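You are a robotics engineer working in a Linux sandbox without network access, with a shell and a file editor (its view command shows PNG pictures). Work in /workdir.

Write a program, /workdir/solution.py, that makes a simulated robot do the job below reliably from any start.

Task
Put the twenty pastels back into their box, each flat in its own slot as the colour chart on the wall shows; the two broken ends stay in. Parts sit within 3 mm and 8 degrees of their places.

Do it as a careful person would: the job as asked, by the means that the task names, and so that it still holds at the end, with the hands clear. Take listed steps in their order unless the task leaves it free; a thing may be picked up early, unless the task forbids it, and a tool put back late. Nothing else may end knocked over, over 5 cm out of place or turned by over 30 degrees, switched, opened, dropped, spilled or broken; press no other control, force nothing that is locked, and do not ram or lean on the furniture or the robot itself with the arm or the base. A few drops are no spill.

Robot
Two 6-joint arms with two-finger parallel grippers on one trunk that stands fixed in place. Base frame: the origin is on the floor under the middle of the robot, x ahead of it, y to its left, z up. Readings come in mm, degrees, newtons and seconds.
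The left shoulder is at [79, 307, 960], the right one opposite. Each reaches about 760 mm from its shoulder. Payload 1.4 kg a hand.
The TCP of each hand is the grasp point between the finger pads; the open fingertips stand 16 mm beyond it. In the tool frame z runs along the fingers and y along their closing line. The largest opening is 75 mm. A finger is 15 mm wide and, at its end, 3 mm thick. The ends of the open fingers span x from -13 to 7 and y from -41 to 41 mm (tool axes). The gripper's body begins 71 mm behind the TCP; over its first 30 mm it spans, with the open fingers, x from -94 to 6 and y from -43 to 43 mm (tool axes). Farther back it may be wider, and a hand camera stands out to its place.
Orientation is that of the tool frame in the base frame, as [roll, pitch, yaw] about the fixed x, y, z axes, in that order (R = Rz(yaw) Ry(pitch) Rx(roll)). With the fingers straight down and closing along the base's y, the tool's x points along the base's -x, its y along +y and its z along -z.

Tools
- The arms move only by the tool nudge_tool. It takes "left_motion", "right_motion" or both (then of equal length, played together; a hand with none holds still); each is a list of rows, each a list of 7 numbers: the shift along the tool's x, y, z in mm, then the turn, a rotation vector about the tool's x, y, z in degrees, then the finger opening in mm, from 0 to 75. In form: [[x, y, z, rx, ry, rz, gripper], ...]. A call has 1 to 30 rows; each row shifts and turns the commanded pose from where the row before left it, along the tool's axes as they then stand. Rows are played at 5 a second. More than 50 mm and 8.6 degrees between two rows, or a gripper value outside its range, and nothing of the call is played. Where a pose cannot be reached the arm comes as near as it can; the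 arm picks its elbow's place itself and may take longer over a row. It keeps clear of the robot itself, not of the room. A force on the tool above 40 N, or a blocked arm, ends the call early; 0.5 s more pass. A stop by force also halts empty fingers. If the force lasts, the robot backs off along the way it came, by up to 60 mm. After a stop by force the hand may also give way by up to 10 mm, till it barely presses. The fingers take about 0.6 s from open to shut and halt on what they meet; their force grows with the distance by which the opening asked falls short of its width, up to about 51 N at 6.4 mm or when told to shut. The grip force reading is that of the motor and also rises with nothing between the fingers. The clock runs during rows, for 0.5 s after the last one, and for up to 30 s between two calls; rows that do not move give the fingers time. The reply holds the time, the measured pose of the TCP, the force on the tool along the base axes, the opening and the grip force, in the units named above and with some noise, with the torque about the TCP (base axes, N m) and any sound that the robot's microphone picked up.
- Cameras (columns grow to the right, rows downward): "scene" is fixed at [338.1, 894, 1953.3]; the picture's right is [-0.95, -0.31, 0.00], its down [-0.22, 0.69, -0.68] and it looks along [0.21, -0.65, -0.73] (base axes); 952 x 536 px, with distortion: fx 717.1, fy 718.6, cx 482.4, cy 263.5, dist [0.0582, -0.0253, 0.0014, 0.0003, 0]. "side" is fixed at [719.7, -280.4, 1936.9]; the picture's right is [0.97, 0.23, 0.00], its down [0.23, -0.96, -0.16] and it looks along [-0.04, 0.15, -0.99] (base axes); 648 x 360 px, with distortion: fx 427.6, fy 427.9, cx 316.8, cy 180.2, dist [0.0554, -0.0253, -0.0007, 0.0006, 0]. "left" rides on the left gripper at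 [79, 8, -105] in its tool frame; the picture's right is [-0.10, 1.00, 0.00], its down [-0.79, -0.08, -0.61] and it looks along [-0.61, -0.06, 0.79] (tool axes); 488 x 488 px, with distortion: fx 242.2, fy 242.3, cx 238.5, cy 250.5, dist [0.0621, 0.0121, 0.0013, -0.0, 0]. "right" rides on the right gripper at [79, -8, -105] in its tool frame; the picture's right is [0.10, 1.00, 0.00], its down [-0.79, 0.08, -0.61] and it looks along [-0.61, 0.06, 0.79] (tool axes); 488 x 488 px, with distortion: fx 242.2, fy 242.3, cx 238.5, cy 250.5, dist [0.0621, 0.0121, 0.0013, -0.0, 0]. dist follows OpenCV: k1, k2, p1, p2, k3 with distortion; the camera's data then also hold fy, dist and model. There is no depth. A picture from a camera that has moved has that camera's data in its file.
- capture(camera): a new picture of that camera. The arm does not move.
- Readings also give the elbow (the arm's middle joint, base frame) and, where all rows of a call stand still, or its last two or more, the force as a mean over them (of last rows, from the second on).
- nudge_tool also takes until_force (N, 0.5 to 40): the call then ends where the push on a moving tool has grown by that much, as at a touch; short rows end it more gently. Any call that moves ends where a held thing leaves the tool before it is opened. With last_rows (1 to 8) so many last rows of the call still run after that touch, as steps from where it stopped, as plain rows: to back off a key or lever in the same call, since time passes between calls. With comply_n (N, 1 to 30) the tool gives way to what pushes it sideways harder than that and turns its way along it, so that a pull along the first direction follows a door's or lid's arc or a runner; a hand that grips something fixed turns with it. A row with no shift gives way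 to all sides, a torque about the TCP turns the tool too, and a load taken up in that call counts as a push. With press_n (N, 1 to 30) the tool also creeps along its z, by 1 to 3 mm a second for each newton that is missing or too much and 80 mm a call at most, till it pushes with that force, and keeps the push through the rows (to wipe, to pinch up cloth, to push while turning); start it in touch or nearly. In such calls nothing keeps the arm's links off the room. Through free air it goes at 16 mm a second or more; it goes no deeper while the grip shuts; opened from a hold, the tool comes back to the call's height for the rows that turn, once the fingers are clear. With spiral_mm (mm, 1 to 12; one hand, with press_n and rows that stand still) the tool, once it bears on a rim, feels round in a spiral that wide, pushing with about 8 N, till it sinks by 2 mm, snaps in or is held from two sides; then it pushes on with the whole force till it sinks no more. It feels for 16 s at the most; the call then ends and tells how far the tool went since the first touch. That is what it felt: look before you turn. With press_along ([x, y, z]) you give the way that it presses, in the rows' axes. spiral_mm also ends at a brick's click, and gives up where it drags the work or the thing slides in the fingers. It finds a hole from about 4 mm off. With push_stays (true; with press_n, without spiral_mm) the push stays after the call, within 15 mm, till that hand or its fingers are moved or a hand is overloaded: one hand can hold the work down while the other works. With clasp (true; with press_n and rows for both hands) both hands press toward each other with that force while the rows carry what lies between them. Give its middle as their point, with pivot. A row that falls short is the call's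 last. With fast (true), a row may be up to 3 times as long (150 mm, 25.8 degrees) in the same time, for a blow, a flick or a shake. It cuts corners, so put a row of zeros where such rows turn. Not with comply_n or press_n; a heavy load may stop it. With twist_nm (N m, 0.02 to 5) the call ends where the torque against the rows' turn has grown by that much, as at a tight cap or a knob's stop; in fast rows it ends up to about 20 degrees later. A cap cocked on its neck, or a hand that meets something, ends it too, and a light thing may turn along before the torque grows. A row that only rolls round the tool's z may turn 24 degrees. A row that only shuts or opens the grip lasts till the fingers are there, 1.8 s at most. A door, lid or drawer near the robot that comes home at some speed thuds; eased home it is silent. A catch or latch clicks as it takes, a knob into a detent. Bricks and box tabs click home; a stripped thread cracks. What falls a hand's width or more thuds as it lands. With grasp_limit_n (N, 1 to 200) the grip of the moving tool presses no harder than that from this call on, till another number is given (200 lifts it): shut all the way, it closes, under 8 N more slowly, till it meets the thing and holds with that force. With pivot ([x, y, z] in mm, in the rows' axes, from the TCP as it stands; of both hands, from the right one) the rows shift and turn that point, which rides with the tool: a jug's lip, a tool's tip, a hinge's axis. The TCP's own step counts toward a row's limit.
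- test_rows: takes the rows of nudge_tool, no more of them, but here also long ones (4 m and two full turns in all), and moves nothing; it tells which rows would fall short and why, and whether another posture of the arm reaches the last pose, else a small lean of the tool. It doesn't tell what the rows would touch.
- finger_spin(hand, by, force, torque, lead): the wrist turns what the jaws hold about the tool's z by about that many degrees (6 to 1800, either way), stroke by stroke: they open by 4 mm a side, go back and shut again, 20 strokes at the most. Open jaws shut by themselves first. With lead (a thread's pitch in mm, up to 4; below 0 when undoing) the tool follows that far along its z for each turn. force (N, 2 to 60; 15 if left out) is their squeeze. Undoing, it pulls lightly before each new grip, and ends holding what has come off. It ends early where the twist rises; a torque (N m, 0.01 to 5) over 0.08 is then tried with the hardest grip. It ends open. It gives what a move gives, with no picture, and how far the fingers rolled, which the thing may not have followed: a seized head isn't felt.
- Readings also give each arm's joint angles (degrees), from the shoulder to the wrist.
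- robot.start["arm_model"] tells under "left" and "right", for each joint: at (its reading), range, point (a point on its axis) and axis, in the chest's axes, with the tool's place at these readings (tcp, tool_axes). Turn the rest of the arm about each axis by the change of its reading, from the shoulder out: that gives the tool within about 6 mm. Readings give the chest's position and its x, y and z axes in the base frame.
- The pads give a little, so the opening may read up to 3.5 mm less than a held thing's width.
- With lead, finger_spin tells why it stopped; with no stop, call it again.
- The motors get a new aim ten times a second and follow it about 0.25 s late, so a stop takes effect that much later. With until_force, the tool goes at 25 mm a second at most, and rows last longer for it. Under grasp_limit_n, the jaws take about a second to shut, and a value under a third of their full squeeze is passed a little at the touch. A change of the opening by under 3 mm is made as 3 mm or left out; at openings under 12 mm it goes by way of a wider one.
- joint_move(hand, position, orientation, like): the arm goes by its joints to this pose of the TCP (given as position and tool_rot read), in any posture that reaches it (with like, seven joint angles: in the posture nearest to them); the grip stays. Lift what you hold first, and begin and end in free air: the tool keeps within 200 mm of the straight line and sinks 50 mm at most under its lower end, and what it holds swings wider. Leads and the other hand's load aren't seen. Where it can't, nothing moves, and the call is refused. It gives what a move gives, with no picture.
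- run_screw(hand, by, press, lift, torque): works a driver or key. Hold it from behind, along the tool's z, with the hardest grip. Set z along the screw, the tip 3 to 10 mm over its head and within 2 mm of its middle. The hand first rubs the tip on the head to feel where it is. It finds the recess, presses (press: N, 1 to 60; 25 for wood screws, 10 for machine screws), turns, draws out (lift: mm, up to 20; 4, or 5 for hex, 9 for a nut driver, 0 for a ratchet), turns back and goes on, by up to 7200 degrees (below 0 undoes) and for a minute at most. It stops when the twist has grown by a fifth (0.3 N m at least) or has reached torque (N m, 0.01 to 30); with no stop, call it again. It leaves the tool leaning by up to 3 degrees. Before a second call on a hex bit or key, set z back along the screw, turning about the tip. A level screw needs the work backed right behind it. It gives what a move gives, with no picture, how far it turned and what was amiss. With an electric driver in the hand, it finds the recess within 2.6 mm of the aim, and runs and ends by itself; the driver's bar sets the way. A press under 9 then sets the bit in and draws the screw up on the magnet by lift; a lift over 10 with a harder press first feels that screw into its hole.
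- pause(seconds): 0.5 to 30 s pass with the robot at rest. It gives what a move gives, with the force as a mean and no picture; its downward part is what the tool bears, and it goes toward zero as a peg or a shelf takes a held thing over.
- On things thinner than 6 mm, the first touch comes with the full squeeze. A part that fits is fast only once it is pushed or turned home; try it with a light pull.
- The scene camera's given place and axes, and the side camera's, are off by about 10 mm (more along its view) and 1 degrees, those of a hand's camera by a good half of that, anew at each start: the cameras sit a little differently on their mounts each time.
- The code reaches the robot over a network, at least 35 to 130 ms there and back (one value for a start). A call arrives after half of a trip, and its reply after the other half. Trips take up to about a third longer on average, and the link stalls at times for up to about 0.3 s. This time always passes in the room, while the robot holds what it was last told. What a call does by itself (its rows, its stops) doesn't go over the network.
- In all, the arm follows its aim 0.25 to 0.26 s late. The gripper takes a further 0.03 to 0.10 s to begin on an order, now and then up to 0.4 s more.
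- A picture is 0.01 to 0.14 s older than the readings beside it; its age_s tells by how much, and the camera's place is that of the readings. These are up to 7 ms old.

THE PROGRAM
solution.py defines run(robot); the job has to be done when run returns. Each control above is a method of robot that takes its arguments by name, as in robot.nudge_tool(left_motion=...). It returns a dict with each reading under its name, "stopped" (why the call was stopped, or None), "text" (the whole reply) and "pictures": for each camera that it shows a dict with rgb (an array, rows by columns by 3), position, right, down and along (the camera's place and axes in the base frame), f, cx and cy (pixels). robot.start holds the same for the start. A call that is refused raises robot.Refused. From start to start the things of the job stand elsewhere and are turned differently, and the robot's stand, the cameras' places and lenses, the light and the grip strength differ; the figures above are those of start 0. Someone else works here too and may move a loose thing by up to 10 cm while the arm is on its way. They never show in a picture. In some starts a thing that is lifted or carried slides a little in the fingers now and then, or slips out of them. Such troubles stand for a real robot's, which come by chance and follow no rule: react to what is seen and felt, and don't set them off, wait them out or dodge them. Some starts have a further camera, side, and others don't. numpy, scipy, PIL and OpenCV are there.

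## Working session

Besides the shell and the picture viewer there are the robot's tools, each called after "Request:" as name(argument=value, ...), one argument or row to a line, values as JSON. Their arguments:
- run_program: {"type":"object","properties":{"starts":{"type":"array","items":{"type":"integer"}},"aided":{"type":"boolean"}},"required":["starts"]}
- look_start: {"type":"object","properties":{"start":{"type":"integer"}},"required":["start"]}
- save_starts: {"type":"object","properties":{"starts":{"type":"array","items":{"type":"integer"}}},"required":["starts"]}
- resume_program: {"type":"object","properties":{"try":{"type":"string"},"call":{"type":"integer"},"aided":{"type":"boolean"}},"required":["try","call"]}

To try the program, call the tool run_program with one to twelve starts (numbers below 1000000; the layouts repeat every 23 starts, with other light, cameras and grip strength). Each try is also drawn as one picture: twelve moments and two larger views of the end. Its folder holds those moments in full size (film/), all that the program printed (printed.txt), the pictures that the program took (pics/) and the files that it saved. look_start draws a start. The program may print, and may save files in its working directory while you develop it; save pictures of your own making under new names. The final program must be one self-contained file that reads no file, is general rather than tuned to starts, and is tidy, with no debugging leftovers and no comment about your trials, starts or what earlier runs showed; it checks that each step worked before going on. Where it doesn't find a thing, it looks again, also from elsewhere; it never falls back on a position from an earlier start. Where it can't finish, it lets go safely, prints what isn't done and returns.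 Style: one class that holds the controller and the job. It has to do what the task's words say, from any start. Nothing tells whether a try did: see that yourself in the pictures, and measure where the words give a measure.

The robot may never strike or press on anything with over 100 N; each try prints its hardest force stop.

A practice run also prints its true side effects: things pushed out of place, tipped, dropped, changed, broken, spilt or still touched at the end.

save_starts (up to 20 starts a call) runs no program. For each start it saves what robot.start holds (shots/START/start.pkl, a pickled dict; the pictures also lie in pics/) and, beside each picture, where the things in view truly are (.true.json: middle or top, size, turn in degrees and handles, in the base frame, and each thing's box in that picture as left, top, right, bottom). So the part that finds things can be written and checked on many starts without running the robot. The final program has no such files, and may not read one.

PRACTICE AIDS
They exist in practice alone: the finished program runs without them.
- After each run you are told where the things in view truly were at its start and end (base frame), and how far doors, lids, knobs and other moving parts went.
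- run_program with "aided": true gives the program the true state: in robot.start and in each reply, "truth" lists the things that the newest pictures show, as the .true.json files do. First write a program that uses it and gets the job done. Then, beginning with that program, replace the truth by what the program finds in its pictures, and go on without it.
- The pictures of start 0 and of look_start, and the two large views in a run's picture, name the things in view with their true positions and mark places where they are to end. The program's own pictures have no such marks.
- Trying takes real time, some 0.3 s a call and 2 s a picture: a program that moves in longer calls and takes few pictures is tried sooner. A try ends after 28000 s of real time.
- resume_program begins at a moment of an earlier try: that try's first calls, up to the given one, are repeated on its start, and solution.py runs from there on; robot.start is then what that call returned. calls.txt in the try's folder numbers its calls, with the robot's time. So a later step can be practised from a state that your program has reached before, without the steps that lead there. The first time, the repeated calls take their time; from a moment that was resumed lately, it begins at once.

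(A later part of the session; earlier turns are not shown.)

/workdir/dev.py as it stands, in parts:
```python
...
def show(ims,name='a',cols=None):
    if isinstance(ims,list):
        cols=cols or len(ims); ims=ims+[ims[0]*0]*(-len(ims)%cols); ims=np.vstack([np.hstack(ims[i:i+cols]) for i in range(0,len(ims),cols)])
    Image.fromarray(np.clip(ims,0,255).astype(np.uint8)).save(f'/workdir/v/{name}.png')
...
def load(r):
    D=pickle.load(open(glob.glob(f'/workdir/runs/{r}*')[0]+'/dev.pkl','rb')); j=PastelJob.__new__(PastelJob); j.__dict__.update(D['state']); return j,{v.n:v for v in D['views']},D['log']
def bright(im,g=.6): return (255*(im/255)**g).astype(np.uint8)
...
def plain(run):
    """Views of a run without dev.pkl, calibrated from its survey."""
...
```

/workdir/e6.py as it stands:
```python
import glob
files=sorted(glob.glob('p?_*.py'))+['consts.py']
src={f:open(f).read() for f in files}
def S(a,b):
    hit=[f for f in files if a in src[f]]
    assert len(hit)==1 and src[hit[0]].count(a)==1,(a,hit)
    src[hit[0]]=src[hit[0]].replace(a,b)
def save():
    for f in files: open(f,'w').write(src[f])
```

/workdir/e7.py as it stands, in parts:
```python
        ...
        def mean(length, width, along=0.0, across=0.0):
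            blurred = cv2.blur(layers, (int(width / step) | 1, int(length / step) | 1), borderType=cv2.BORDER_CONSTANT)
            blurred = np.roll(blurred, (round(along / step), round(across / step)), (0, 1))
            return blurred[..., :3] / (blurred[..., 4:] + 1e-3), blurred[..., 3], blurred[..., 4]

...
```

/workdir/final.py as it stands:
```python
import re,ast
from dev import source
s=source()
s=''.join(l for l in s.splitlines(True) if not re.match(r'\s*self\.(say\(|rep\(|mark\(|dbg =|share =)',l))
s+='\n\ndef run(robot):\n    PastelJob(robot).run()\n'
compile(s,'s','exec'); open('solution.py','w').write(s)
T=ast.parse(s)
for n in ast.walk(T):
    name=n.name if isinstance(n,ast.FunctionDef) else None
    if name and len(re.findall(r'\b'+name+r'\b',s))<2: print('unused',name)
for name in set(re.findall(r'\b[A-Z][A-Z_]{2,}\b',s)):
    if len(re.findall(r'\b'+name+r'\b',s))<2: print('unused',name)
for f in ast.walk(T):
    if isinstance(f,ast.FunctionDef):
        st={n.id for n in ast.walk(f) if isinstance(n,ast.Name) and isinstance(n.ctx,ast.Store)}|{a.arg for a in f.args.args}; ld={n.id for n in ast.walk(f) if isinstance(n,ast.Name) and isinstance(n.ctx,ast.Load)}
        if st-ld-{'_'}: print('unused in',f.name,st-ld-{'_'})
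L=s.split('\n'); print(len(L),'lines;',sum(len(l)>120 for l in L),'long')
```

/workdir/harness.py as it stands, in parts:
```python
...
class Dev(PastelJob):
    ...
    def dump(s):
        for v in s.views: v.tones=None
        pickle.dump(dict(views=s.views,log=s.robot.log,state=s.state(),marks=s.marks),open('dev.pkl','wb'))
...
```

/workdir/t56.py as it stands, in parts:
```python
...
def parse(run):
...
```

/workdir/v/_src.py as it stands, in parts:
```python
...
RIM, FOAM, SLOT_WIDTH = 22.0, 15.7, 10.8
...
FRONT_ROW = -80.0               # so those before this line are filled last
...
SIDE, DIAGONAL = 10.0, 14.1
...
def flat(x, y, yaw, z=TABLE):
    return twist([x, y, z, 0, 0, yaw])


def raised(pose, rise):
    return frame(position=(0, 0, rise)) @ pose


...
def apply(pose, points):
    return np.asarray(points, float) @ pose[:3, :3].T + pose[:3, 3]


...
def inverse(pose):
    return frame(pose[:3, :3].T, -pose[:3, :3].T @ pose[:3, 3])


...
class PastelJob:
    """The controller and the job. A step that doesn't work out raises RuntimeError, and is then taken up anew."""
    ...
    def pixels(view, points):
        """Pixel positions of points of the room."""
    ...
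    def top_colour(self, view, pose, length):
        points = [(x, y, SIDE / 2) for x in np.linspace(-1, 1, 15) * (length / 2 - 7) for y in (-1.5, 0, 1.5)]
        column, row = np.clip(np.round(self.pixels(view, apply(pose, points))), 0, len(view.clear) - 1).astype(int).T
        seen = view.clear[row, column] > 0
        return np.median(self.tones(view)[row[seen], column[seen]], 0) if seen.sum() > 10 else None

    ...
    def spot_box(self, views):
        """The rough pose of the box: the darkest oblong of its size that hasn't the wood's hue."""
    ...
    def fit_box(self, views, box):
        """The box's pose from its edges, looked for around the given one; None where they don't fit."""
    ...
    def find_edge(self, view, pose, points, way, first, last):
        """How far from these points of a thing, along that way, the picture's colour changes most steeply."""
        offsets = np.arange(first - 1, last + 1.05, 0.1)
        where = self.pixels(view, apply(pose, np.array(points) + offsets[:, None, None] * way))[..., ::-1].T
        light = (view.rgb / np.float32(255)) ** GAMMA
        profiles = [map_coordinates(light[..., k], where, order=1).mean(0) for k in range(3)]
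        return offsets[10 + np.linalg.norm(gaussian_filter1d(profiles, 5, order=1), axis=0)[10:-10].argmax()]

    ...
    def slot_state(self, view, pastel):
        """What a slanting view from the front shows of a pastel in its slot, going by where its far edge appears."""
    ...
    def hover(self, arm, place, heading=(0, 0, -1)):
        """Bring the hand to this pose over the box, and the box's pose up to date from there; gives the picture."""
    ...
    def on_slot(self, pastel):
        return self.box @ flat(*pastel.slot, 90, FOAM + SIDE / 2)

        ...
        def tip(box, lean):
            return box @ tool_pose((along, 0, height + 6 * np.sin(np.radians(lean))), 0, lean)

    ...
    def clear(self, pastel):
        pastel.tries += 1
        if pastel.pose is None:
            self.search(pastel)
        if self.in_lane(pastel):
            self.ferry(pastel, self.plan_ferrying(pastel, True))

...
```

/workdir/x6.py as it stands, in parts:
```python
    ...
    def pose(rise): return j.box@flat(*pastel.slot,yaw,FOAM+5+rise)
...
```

```bash
cd /workdir; sed -n 75,89p p6_plan.py; cat > t165.py <<'E'
from dev import *
out=[]
for r in sorted(glob.glob('runs/046*/dev.pkl')+glob.glob('runs/05[08]*/dev.pkl')+glob.glob('runs/043*/dev.pkl')):
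    r=r.split('/')[1]; j,V,L=load(r); P=PastelJob(Record(start=pickle.load(open('shots/147/start.pkl','rb')),Refused=KeyError)).pastels; j.pastels=P
    for v in V.values():
        if v.width>2 or v.box is None: continue
        for p,h in zip(P,v.homes): p.home=h
        b=j.fit_box([v],v.box)
        if b is None: continue
        j.box=b; tip=apply(inverse(b),v.tip[:3,3]); eye=apply(inverse(b),v.pose[:3,3]); T={t['name'][:-7]:t for t in v.truth or []}
        for p in P:
            t=T.get(p.name)
            if -70<p.slot[0]-tip[0]<110 and p.home and (t is None or t['centre'][2]<773):
                s=j.slot_state(v,p); out.append((r,v.n,p.name,p.slot[0]-tip[0],tip[1]*np.sign(p.slot[1]),(p.slot[0]-eye[0])/(eye[2]-FOAM),s,j.dbg[0]))
        v.tones=None
pickle.dump(out,open('slants.pkl','wb'))
E
python3 t165.py; cat > t166.py <<'E'
import pickle,collections,numpy as np
out=pickle.load(open('slants.pkl','rb'))
for side in (-1,1):
    for lo in range(-70,110,20):
        G=[o for o in out if lo<=o[3]<lo+20 and o[4]*side>0]
        print('tip on own column' if side>0 else 'tip on other column',lo,len(G),'slant',np.percentile([o[5] for o in G],[5,50,95]).round(2),dict(collections.Counter(o[6] for o in G if o[6]!='flat')),collections.Counter(o[2] for o in G if o[6]!='flat').most_common(4))
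E
python3 t166.py | cut -c1-220
```

```text
    @staticmethod
    def slot_pose(pastel, along, lean):
        """The pose in the box of shut fingers on the foam in line with a slot, this far out from its inner end."""
        x, y = pastel.slot + (min(lean / 5, 3), np.sign(pastel.slot[1]) * (along - pastel.slot_length / 2))
        return tool_pose((x, y, FOAM + 6.5 * np.sin(np.radians(lean))), 0, lean)

    def find_shover(self, pastel):
        """The arm, and its lean, that best reaches the foam around this pastel's slot."""
        options = []
        for arm, lean in product(self.arms, range(15, 42, 5)):
            ease = min(self.ease(arm, self.box @ raised(self.slot_pose(pastel, along, lean), rise))
                       for along, rise in product((-BEHIND, 11), (25, -6)))
            options.append((100 * min(ease, 0) + min(ease, 5) - 0.5 * lean + 6 * (arm is self.busy), arm, lean))
        return max(options, key=lambda option: option[0])[1:]

tip on other column -70 157 slant [0.34 0.42 0.78] {'askew': 1} [('black', 1)]
tip on other column -50 187 slant [0.48 0.57 0.99] {} []
tip on other column -30 214 slant [0.63 0.71 1.06] {} []
tip on other column -10 45 slant [0.79 0.84 1.02] {} []
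tip on other column 10 476 slant [0.93 1.   1.19] {'askew': 1} [('navy blue', 1)]
tip on other column 30 435 slant [1.07 1.15 1.27] {'slanting': 9, 'askew': 12} [('navy blue', 15), ('dark green', 6)]
tip on other column 50 396 slant [1.22 1.29 1.42] {'askew': 32, 'slanting': 12} [('navy blue', 40), ('dark green', 4)]
tip on other column 70 359 slant [1.37 1.45 1.59] {'hidden': 15, 'slanting': 6, 'askew': 3} [('royal blue', 5), ('sky blue', 4), ('dark green', 3), ('light orange', 3)]
tip on other column 90 303 slant [1.52 1.6  1.77] {'askew': 13, 'slanting': 19, 'hidden': 85} [('dark green', 22), ('yellow', 20), ('sky blue', 16), ('ochre', 16)]
tip on own column -70 161 slant [0.33 0.4  0.6 ] {} []
tip on own column -50 195 slant [0.47 0.55 0.8 ] {'slanting': 1} [('dark grey', 1)]
tip on own column -30 261 slant [0.63 0.7  0.97] {} []
tip on own column -10 402 slant [0.77 0.85 1.17] {} []
tip on own column 10 415 slant [0.92 1.   1.21] {'slanting': 7} [('dark grey', 2), ('dark green', 2), ('sky blue', 1), ('white', 1)]
tip on own column 30 418 slant [1.08 1.15 1.28] {'slanting': 71, 'askew': 13, 'hidden': 21} [('violet', 17), ('navy blue', 16), ('white', 14), ('ochre', 12)]
tip on own column 50 389 slant [1.23 1.3  1.44] {'slanting': 94, 'hidden': 144, 'askew': 17} [('magenta', 40), ('navy blue', 27), ('white', 24), ('royal blue', 23)]
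tip on own column 70 349 slant [1.37 1.45 1.6 ] {'hidden': 287, 'slanting': 36, 'askew': 5} [('red', 63), ('ochre', 39), ('sky blue', 29), ('royal blue', 28)]
tip on own column 90 310 slant [1.52 1.6  1.77] {'hidden': 300, 'slanting': 6, 'askew': 3} [('dark orange', 62), ('white', 37), ('ochre', 33), ('light orange', 31)]
```

```bash
cd /workdir; cat > t167.py <<'E'
from dev import *
import collections
def near(j,v,p):
    return np.array([j.find_edge(v,j.box,[(*p.slot+(0,part*p.size),FOAM) for part in parts],(1,0,0),-9,-1.5) for parts in np.linspace(-.3,.3,27).reshape(3,9)])
out=[]
for r in sorted(glob.glob('runs/046*/dev.pkl')+glob.glob('runs/05[08]*/dev.pkl')+glob.glob('runs/043*/dev.pkl')):
    r=r.split('/')[1]; j,V,L=load(r); P=PastelJob(Record(start=pickle.load(open('shots/147/start.pkl','rb')),Refused=KeyError)).pastels; j.pastels=P
    for v in V.values():
        if v.box is None or sum(v.homes)<3 or 2<v.width<60: continue
        for p,h in zip(P,v.homes): p.home=h
        b=j.fit_box([v],v.box)
        if b is None: continue
        j.box=b; eye=apply(inverse(b),v.pose[:3,3]); T={t['name'][:-7]:t for t in v.truth or []}
        for p in P:
            t=T.get(p.name); s=(p.slot[0]-eye[0])/(eye[2]-FOAM)
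            w=j.pixels(v,apply(b,[(*p.slot+(x,y),FOAM) for x in(-10,5) for y in (-18,0,18)])).round().astype(int)
            if 0<s<.8 and p.slot[0]>-80 and p.home and (t is None or t['centre'][2]<773) and w.min()>=0 and w.max()<488 and v.clear[w[:,1],w[:,0]].all():
                out.append((r,v.n,p.name,eye[2]-FOAM,s,near(j,v,p)))
        v.tones=None
pickle.dump(out,open('near.pkl','wb'))
for a,b in((0,150),(150,400)):
    G=[o for o in out if a<o[3]<b]; E=np.array([o[5] for o in G]); print('height',np.percentile([o[3] for o in G],[5,50,95]),len(G),'edge',np.percentile(E,[.5,5,50,95,99.5]))
    for k,nm in((2,'max'),(1,'median')): print('  ',nm,collections.Counter((o[2],o[0][-3:]) for o in G if np.sort(np.abs(o[5]+5.2))[k]>1.6).most_common(8))
j,V,N,get=plain('059_start154')
for p in j.pastels: p.home=True
j.box=j.fit_box([get(1251,0)],j.spot_box([get(1251,0)])); B=j.box
for n in N[-8:-2]:
    v=get(n,0); b=j.fit_box([v],B)
    if b is None: print(n,'no box'); continue
    j.box=b; eye=apply(inverse(b),v.pose[:3,3]); p=j.pastels[6]; print(n,round(eye[2]-FOAM),round((p.slot[0]-eye[0])/(eye[2]-FOAM),2),near(j,v,p),j.slot_state(v,p),j.dbg[0])
E
python3 t167.py | cut -c1-300
```

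```text
height [105.52 125.35 135.15] 1120 edge [ -5.40  -5.10  -4.70  -4.20  -4.00]
   max []
   median []
height [193.30 206.70 222.07] 234 edge [ -5.40  -5.10  -4.70  -4.30  -4.10]
   max []
   median []
1241 125 0.05 [ -9.00  -9.00  -9.00] hidden [  2.50  11.00  11.00]
1246 122 0.69 [ -6.80  -6.80  -7.20] askew [  3.60   3.60   3.40]
1251 123 0.85 [ -5.10  -5.30  -5.30] flat [  5.70   5.20   5.20]
1256 122 1.35 [ -5.00  -1.50  -1.50] askew [  3.30   2.50  11.00]
1260 213 0.21 [ -1.50  -1.50  -1.50] empty [  5.70   5.70   5.60]
1264 164 1.17 [ -1.70  -1.80  -2.00] askew [ 11.00  11.00  11.00]
```

```bash
cd /workdir; cat > e17.py <<'E'
from e6 import *
S('''    def slot_state(self, view, pastel):
''','''    def slot_edges(self, view, pastel, first, last):
        """Where an edge runs along a slot, between these distances behind its middle line, at three places of it."""
        span = pastel.size * (0.7 if pastel.worn else 1)
        return np.array([self.find_edge(view, self.box, [(*pastel.slot + (0, part * span), FOAM) for part in parts],
                                        (1, 0, 0), first, last) for parts in np.linspace(-0.3, 0.3, 27).reshape(3, 9)])

    def slot_state(self, view, pastel):
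''')
S('''        span = pastel.size * (0.7 if pastel.worn else 1)
        edges = np.array([self.find_edge(view, self.box, [(*pastel.slot + (0, part * span), FOAM) for part in parts],
                                         (1, 0, 0), 2.5, 11) for parts in np.linspace(-0.3, 0.3, 27).reshape(3, 9)])
        colour, foam = [self.top_colour(view, raised(self.on_slot(pastel), -SIDE) @ flat(0, -behind, 0, 0), span)
                        for behind in (0, 9.5)]
''','''        edges, seated = self.slot_edges(view, pastel, 2.5, 11), raised(self.on_slot(pastel), -SIDE)
        colour, foam = [self.top_colour(view, seated @ flat(0, -behind, 0, 0), pastel.size) for behind in (0, 9.5)]
''')
S('''    def seat(self, pastel):
''','''    def lies_low(self, arm, pastel, over):
        """Check a pastel from higher up: one that lies on the foam before its slot seems in it from one angle only."""
        if pastel.slot[0] < FRONT_ROW:
            return True
        edges = self.slot_edges(self.hover(arm, raised(over, 55), (0, 0, 1)), pastel, -9, -1.5)
        self.say('LOW', pastel.name, edges)
        return np.median(np.abs(edges + 4.7)) < 1.4

    def seat(self, pastel):
''')
S('''            if states[-1] == 'flat' and (level or pastel.colour[2] > 0):
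                pastel.home = True
''','''            if states[-1] == 'flat' and (level or pastel.colour[2] > 0):
                if not self.lies_low(arm, pastel, over):
                    break
                pastel.home = True
''')
save()
E
python3 e17.py; python3 final.py | tail -3; cat > t168.py <<'E'
from dev import *
j,V,N,get=plain('059_start154'); T=open('runs/059_start154/printed.txt').read()
import re
L=[l.split() for l in open('runs/059_start154/calls.txt')]
ims=[]
for n in N:
    v=get(n)
    c=v.rgb[225:262,232:246].reshape(-1,3).astype(float).mean(0)
    if 700<n<1100 and c[2]>1.5*c[0] and c[2]>1.25*c[1]: ims.append(n)
print(ims)
E
python3 t168.py
```

```text
unused YXZ
unused MORPH_CLOSE
1752 lines; 0 long
[807, 817, 883, 885, 888, 891, 894, 898, 901, 904, 907, 911, 913, 1055]
```

```bash
cd /workdir; cat > t169.py <<'E'
from dev import *
j,V,N,get=plain(sys.argv[1]); ims=[]
for n in [n for n in N if int(sys.argv[2])<=n<=int(sys.argv[3])][:12]:
    v=get(n); im=cv2.resize(bright(v.rgb[120:300,130:350],.55),None,fx=1.6,fy=1.6,interpolation=cv2.INTER_CUBIC); cv2.putText(im,f'{n}',(3,14),0,.5,(255,255,0),1); ims.append(im)
show(ims,cols=4)
E
python3 t169.py 059_start154 898 945
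```

```text
(no output)
```

View /workdir/v/a.png

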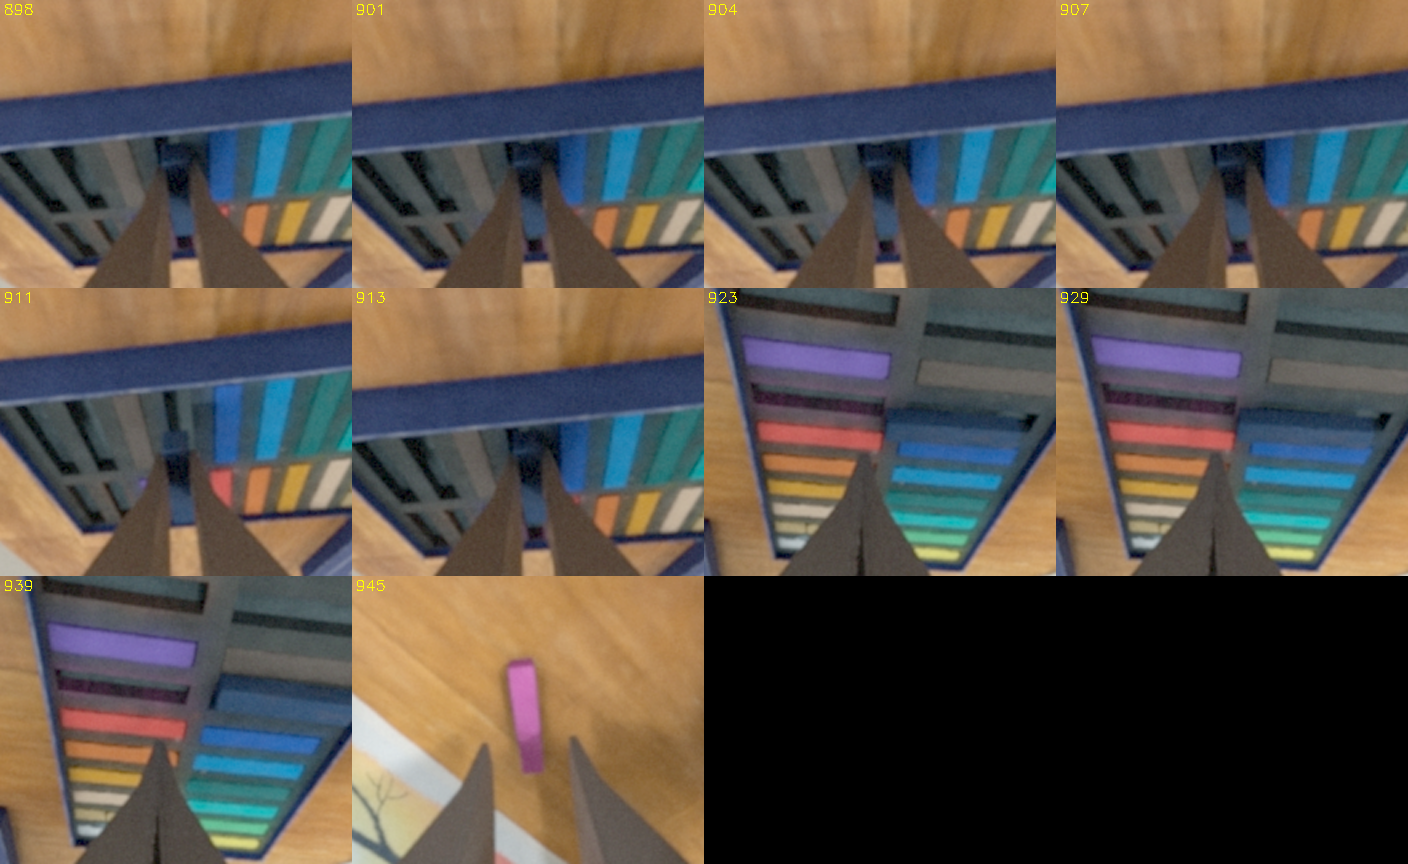

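```bash
cd /workdir; ls; md5sum solution.py final_v2.py; wc -l solution.py; python3 -c "import ast;ast.parse(open('solution.py').read())"
```

```text
bak43
bak50
before_tidy.py
consts.py
dev.py
e1.py
e10.py
e11.py
e12.py
e13.py
e14.py
e15.py
e16.py
e17.py
e2.py
e3.py
e4.py
e5.py
e6.py
e7.py
e8.py
e9.py
ed.py
exp_base.py
final.py
final_v1.py
final_v2.py
free.pkl
grips.pkl
harness.py
kin.py
mk.py
mkrep.py
near.pkl
old
old2
p0_head.py
p1_arm.py
p2_calib.py
p3_pastel.py
p4_box.py
p5_move.py
p6_plan.py
p7_act.py
p8_job.py
past.pkl
pics
pr.sh
presses.pkl
runs
settles.pkl
sfm.py
sfm17.pkl
shots
slants.pkl
solution.py
start0
states.pkl
summ.py
t1.py
t10.py
t100.py
t101.py
t102.py
t103.py
t104.py
t105.py
t106.py
t107.py
t108.py
t109.py
t11.py
t110.py
t111.py
t112.py
t113.py
t114.py
t115.py
t116.sh
t117.py
t12.py
t120.py
t121.py
t122.py
t123.py
t124.py
t125.py
t126.py
t127.py
t128.py
t129.py
t13.py
t130.py
t131.py
t132.py
t133.py
t134.py
t135.py
t136.py
t137.py
t138.py
t139.py
t14.py
t140.py
t141.py
t142.py
t143.py
t144.py
t145.py
t146.py
t147.py
t148.py
t149.py
t15.py
t150.py
t151.py
t152.py
t153.py
t154.py
t155.py
t156.py
t157.py
t158.py
t159.py
t16.py
t160.py
t161.py
t162.py
t163.py
t164.py
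t165.py
t166.py
t167.py
t168.py
t169.py
t17.py
t18.py
t19.py
t2.py
t20.py
t21.py
t22.py
t23.py
t24.py
t25.py
t26.py
t27.py
t28.py
t29.py
t3.py
t30.py
t31.py
t32.py
t33.py
t34.py
t35.py
t36.py
t37.py
t38.py
t39.py
t4.py
t40.py
t41.py
t42.py
t43.py
t44.py
t45.py
t46.py
t47.py
t48.py
t49.py
t5.py
t50.py
t51.py
t52.py
t53.py
t54.py
t55.py
t56.py
t57.py
t6.py
t60.py
t61.py
t62.py
t63.py
t64.py
t65.py
t66.py
t67.py
t7.py
t70.py
t71.py
t72.py
t73.py
t74.py
t75.py
t76.py
t77.py
t78.py
t79.py
t8.py
t80.py
t81.py
t82.py
t83.py
t84.py
t85.py
t86.py
t87.py
t88.py
t89.py
t9.py
t90.py
t91.py
t92.py
t93.py
t94.py
t95.py
t96.py
t97.py
t98.py
t99.py
tidy.py
v
webs.pkl
x1.py
x10.py
x11.py
x12.py
x13.py
x14.py
x15.py
x2.py
x20.py
x21.py
x22.py
x23.py
x24.py
x3.py
x4.py
x5.py
x6.py
x7.py
x8.py
x9.py
72dd208b3234c7ee694f2f30686c5827  solution.py
44efa7fd99e90998b4a2fad59f0dc0c4  final_v2.py
1751 solution.py
```

```bash
cd /workdir; diff final_v2.py solution.py
```

```text
821a822,827
>     def slot_edges(self, view, pastel, first, last):
>         """Where an edge runs along a slot, between these distances behind its middle line, at three places of it."""
>         span = pastel.size * (0.7 if pastel.worn else 1)
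>         return np.array([self.find_edge(view, self.box, [(*pastel.slot + (0, part * span), FOAM) for part in parts],
>                                         (1, 0, 0), first, last) for parts in np.linspace(-0.3, 0.3, 27).reshape(3, 9)])
> 
824,828c830,831
<         span = pastel.size * (0.7 if pastel.worn else 1)
<         edges = np.array([self.find_edge(view, self.box, [(*pastel.slot + (0, part * span), FOAM) for part in parts],
<                                          (1, 0, 0), 2.5, 11) for parts in np.linspace(-0.3, 0.3, 27).reshape(3, 9)])
<         colour, foam = [self.top_colour(view, raised(self.on_slot(pastel), -SIDE) @ flat(0, -behind, 0, 0), span)
<                         for behind in (0, 9.5)]
---
>         edges, seated = self.slot_edges(view, pastel, 2.5, 11), raised(self.on_slot(pastel), -SIDE)
>         colour, foam = [self.top_colour(view, seated @ flat(0, -behind, 0, 0), pastel.size) for behind in (0, 9.5)]
1415a1419,1425
>     def lies_low(self, arm, pastel, over):
>         """Check a pastel from higher up: one that lies on the foam before its slot seems in it from one angle only."""
>         if pastel.slot[0] < FRONT_ROW:
>             return True
>         edges = self.slot_edges(self.hover(arm, raised(over, 55), (0, 0, 1)), pastel, -9, -1.5)
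>         return np.median(np.abs(edges + 4.7)) < 1.4
> 
1422a1433,1434
>                 if not self.lies_low(arm, pastel, over):
>                     break
```

```bash
cd /workdir; cp solution.py final_v3.py; sed -n 1330,1620p solution.py
```

```text
        if entry.short:
            steps = [(0.7 * part * way, part * dipped, 0) for part in np.linspace(0.2, 1, 5)]
            steps += [((0.7 + 0.3 * part) * way, dipped + part * depth, 6 * part) for part in (0.3, 0.6, 1)]
        else:
            steps = [(0, part * depth, 0) for part in (0.3, 0.6, 1)]
        self.push(arm, [frame(turn(entry.outward * np.radians(level) * across) @ arm.tip[:3, :3],
                              arm.tip[:3, 3] + slide * along + (0, 0, rise)) for slide, rise, level in steps], 3)
        hold = held.pose @ flat(0, 0, held.grasp.yaw, 0)
        return apply(inverse(self.box) @ arm.tip @ hold, (held.grasp.shift, 0, 0))[2] - FOAM

    def enter(self, arm):
        """Get the outer end of the held pastel into its slot, and let go of it there."""
        held, pastel = arm.held, arm.held.pastel
        entry = self.make_entry(pastel, held.grasp)
        over = raised(entry.pose @ inverse(held.pose @ flat(0, 0, held.grasp.yaw, 0)), 16)
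        self.travel(arm, self.box @ raised(over, 20))
        # A short one comes in from the inner side, so that it cannot drag the broken end out of its place.
        heading = 0.3 * entry.short * entry.outward * self.box[:3, 1] - (0, 0, 1)
        self.centre_hold(self.hover(arm, over, heading))
        if self.entry_merit(self.box, pastel, held.grasp) < -3:
            raise RuntimeError(f'the slot of the {pastel.name} pastel is out of reach')
        shift = np.array([0, 0, -5.0 if entry.short else -4.0])
        limits = [1.2, 1.6, 2] if entry.short else [-0.8, 1.5, 2]
        for attempt in range(16):
            off = self.dip(arm, entry, shift, heading)
            aimed = (abs(off[0]) < (0.5 if len(limits) == 3 else 0.4) + 0.02 * attempt
                     and abs(off[1]) < (1.2 if pastel.worn else 3)
                     and off[2] < (-4.1 if entry.short else -1.7) + 0.1 * attempt)
            if aimed:
                height = self.press(arm, entry, off)
                if height < limits.pop(0):
                    self.fingers(arm, 20)
                    arm.held, pastel.entered, pastel.misses = None, True, []
                    return self.rise(arm, FOAM + 30)
            shift[:2] -= (0.5 if attempt < 3 else 0.3) * off[:2].clip(-2, 2)
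            self.rise(arm, over[2, 3])
            if not limits:
                break
            if aimed:
                self.centre_hold(self.hover(arm, over, heading))
        raise RuntimeError(f'the {pastel.name} pastel does not go into its slot')

    def on_slot(self, pastel):
        return self.box @ flat(*pastel.slot, 90, FOAM + SIDE / 2)

    def shove(self, arm, pastel, lean, beyond):
        """Push the pastel's raised end along until it drops, by opening the fingers behind it."""
        self.settle(arm, self.box @ raised(self.slot_pose(pastel, -BEHIND, lean), 3), False)
        place = apply(inverse(self.box), arm.tip[:3, 3])
        gap = (pastel.slot[1] - place[1]) * np.sign(pastel.slot[1]) - pastel.slot_length / 2
        reach = 2 * (gap + beyond - 3)
        self.fingers(arm, reach / 2, reach, 0)

    def pat(self, arm, pastel, lean, force):
        """Press the pastel down near its inner end; tells whether it feels level with the foam."""
        place = self.box @ self.slot_pose(pastel, 11, lean)
        self.push(arm, [raised(arm.tip, 10), raised(arm.tip, 20), raised(place, 23)])
        self.settle(arm, raised(place, -5), False)
        height = apply(inverse(self.box) @ arm.tip, FINGER[0, :4])[:, 2].min()
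        if force and height > FOAM + 1.6:
            self.push(arm, [raised(arm.tip, -3), raised(arm.tip, -6)], force)
            height = apply(inverse(self.box) @ arm.tip, FINGER[0, :4])[:, 2].min()
        self.rise(arm, FOAM + 30)
        return height < FOAM + 1.6

    def centre(self, arm, pastel, lean, over):
        """Work the worn pastel to the middle of its slot: one fingertip drags it while the other stands on the foam."""
        for attempt in range(8):
            offset = self.worn_offset(self.hover(arm, over), pastel)
            if offset is None or abs(offset) < 2.2:
                break
            place = self.box @ frame(position=(3.5, 0, 0)) @ self.slot_pose(pastel, 11.5, lean)
            stroke = (9 if offset > 0 else -4 - attempt)
            self.fingers(arm, 28 + stroke)
            self.push(arm, [raised(place, 23)])
            self.settle(arm, raised(place, -5), False)
            self.push(arm, [raised(arm.tip, -3), raised(arm.tip, -6)], min(3 + attempt, 6))
            self.play(arm, [arm.aim] * 2, 28 - stroke)
            self.rise(arm, FOAM + 30)
            self.push(arm, [self.box @ raised(over, 18)])

    def face(self, pastel):
        """Bring a hand with shut fingers over this pastel's slot; gives the arm, its lean and its pose for looking."""
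        arm, lean = self.find_shover(pastel)
        over = raised(self.slot_pose(pastel, -BEHIND, lean), 25)
        self.use(arm)
        self.travel(arm, self.box @ raised(over, 20), 0)
        return arm, lean, over

    def lies_low(self, arm, pastel, over):
        """Check a pastel from higher up: one that lies on the foam before its slot seems in it from one angle only."""
        if pastel.slot[0] < FRONT_ROW:
            return True
        edges = self.slot_edges(self.hover(arm, raised(over, 55), (0, 0, 1)), pastel, -9, -1.5)
        return np.median(np.abs(edges + 4.7)) < 1.4

    def seat(self, pastel):
        """Get a pastel that has entered its slot to lie flat in it; failing that, note where it is to be picked up."""
        arm, lean, over = self.face(pastel)
        level, states, dark = False, [], pastel.colour[2] < -0.3
        for attempt in range(4):
            states.append(self.slot_state(self.hover(arm, over), pastel))
            if states[-1] == 'flat' and (level or pastel.colour[2] > 0):
                if not self.lies_low(arm, pastel, over):
                    break
                pastel.home = True
                print(f'The {pastel.name} pastel is in its slot.')
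                return self.centre(arm, pastel, lean, over) if pastel.worn else None
            if attempt == 3 or states.count('askew') > 1 or states[-1] != 'slanting' and attempt > 1 - level:
                break
            if states[-1] == 'slanting' and not level and (attempt or not pastel.worn):
                self.shove(arm, pastel, lean, 2 + attempt)
            if dark or states[-1] != 'askew':
                level = self.pat(arm, pastel, lean, 3 * attempt)
            self.push(arm, [self.box @ raised(over, 18)])
        pastel.entered, pastel.last = False, self.on_slot(pastel)[:3, 3]
        pastel.pose = None if states[-1] == 'empty' and level else self.on_slot(pastel)
        raise RuntimeError(f'the {pastel.name} pastel does not lie flat in its slot')

    def search(self, pastel):
        """Look for a pastel around where it last was, on the box, and then all over the table."""
        views = []
        places = [self.box[:3, 3]] if pastel.last is None else [pastel.last, self.box[:3, 3]]
        for yaw, place in product((0, 70, -70), places):
            views.append(self.watch(place, yaw))
            self.identify(views)
            if pastel.pose is not None:
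                return
        found = [seen for view in views for seen in self.sightings(view, [pastel], FOAM)
                 if self.unlike(pastel, seen.colour, seen.length) < 4
                 and all(apart(seen.pose, miss) > 10 for miss in pastel.misses)]
        if not found or self.box_distance(self.box, places[0]) > 0 or pastel.last is None:
            for arm in self.arms:
                swept = self.sweep(arm)
                views += swept
                self.identify(swept)
                if pastel.pose is not None:
                    return
        best = min(found, key=lambda seen: self.unlike(pastel, seen.colour, seen.length) + 10 * seen.misfit,
                   default=None)
        pastel.pose = best.pose if best else self.find_paled(views, pastel)
        if pastel.pose is None:
            raise RuntimeError(f'the {pastel.name} pastel is nowhere to be seen')

    # ------------------------------------------------------------------ handling the box

    def track_box(self, view):
        """Bring the box's pose up to date from a close picture."""
        box = self.fit_box([view], self.box)
        if box is None:
            self.box_lost = True
            raise RuntimeError('the box is not where it was')
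        self.box = box

    def find_box(self):
        """Look for the box around where it was, and then all over the table."""
        views = []
        for yaw in (0, 60, -60, None):
            if yaw is None:
                views = [view for arm in self.arms for view in self.sweep(arm)]
            else:
                views.append(self.watch(self.box[:3, 3], yaw))
            box = self.fit_box(views, self.box)
            box = self.fit_box(views, self.spot_box(views)) if box is None else box
            if box is not None:
                self.box, self.box_lost = flattened(box), False
                return
        raise RuntimeError('the box is nowhere to be seen')

    def begin_stroke(self, plan, opening):
        """Bring the fingers over where the planned stroke begins, as the box shows from there; gives that stroke."""
        view = None
        for attempt in range(4):
            arm, tips = plan()
            if view and view.arm is arm and apart(arm.tip, tips[0]) < 15 + 10 * attempt:
                self.settle(arm, raised(tips[0], 25))
                return arm, tips
            self.use(arm)
            self.travel(arm, raised(tips[0], 90), opening)
            self.settle(arm, raised(tips[0], 70))
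            view = self.look(arm)
            box = self.fit_box([view], self.box)
            box = self.fit_box([view], self.spot_box([view])) if box is None else box
            self.box_doubted = box is None and not self.box_doubted
            if self.box_doubted:
                break
            self.box = self.box if box is None else flattened(box)
        raise RuntimeError('the box is not where it was')

    def stroke(self, start, goal, along, height, choice):
        """The arm, and its poses from first to last, for leading the box by both fingertips at this place of it."""
        def tip(box, lean):
            return box @ tool_pose((along, 0, height + 6 * np.sin(np.radians(lean))), 0, lean)

        options = []
        for arm in self.arms:
            leans = [next((lean for lean in choice if self.ease(arm, tip(box, lean)) > 0), None)
                     for box in (start, goal)]
            if None not in leans:
                options.append((sum(leans) - 0.01 * arm.side * start[1, 3], arm, leans))
        if not options:
            raise RuntimeError('the box is out of reach')
        _, arm, leans = min(options, key=lambda option: option[0])
        change = inverse(start) @ goal
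        return arm, [tip(start @ frame(turn(part * turn_of(change[:3, :3])), part * change[:3, 3]),
                         np.interp(part, (0, 1), leans))
                     for part in np.linspace(0, 1, int(apart(start, goal) / 11) + 2)]

    def pull_box(self):
        """Draw the box near, with a fingertip in each slot of its front row."""
        arm, tips = self.begin_stroke(lambda: self.stroke(self.box, self.work @ flat(-8, 0, 0, 0), FRONT_SLOTS + 5,
                                                          FOAM - 5, range(30, 47, 2)), 64)
        self.settle(arm, raised(tips[0], -5), False)
        self.box_moved = True
        self.push(arm, [raised(tip, -7) for tip in tips])
        self.fingers(arm, 64)
        self.rise(arm, CARRY)
        self.box = self.work
        self.find_box()

    def push_box(self):
        """Slide the box back to where it stood, with both fingertips on its front wall."""
        arm, tips = self.begin_stroke(lambda: self.stroke(self.box @ flat(-12, 0, 0, 0), self.home, -BOX[0] - 5, 8,
                                                          [*range(14, 47, 2), *range(12, -9, -2)]), 70)
        self.settle(arm, tips[0])
        self.push(arm, tips)
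        self.push(arm, [tips[-1] @ frame(position=(0, 0, -back)) for back in (10, 25)])
        self.rise(arm, CARRY)
        self.box = self.home
        self.find_box()

    # ------------------------------------------------------------------ the job

    def attempt(self, step, *arguments):
        """Do a step; after a mishap, get the hands empty."""
        try:
            step(*arguments)
        except self.mishaps as mishap:
            print('Trying again:', mishap)
            for arm in self.arms:
                self.empty(arm)

    def empty(self, arm):
        """Lay down what the hand still holds, or note where it was lost."""
        for _ in range(3):
            if arm.held is None:
                return
            if arm.grip < 3:
                arm.held.pastel.last = arm.lost
                break
            try:
                self.lay(arm, arm.held.origin)
            except self.mishaps:
                continue
        arm.held = None
        self.fingers(arm, 40)

    def take_stock(self):
        views = self.survey()
        self.identify(views)
        rough = self.spot_box(views)
        self.box = self.fit_box(views, rough)
        if self.box is None:
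            self.box = rough
            self.find_box()
        self.home = self.box = flattened(self.box)
        self.map_table(views)
        for pastel in self.pastels:
            if pastel.pose is None:
                pastel.pose = self.find_paled(views, pastel)
        self.plan_work()

    def in_lane(self, pastel):
        if pastel.pose is None:
            return not pastel.home and not pastel.entered
        corners = apply(pastel.pose, self.corners(pastel.size))
        return min(self.box_distance(box, corners).min() for box in self.lane()) < 17

    def blocking(self):
        return [pastel for pastel in self.pastels if pastel.tries < 4 and self.in_lane(pastel)]

    def clear(self, pastel):
        pastel.tries += 1
        if pastel.pose is None:
            self.search(pastel)
        if self.in_lane(pastel):
            self.ferry(pastel, self.plan_ferrying(pastel, True))

    def clear_lane(self):
        while blocking := self.blocking():
            self.attempt(self.clear, min(blocking, key=lambda pastel: (pastel.tries, self.crowding(pastel))))
```

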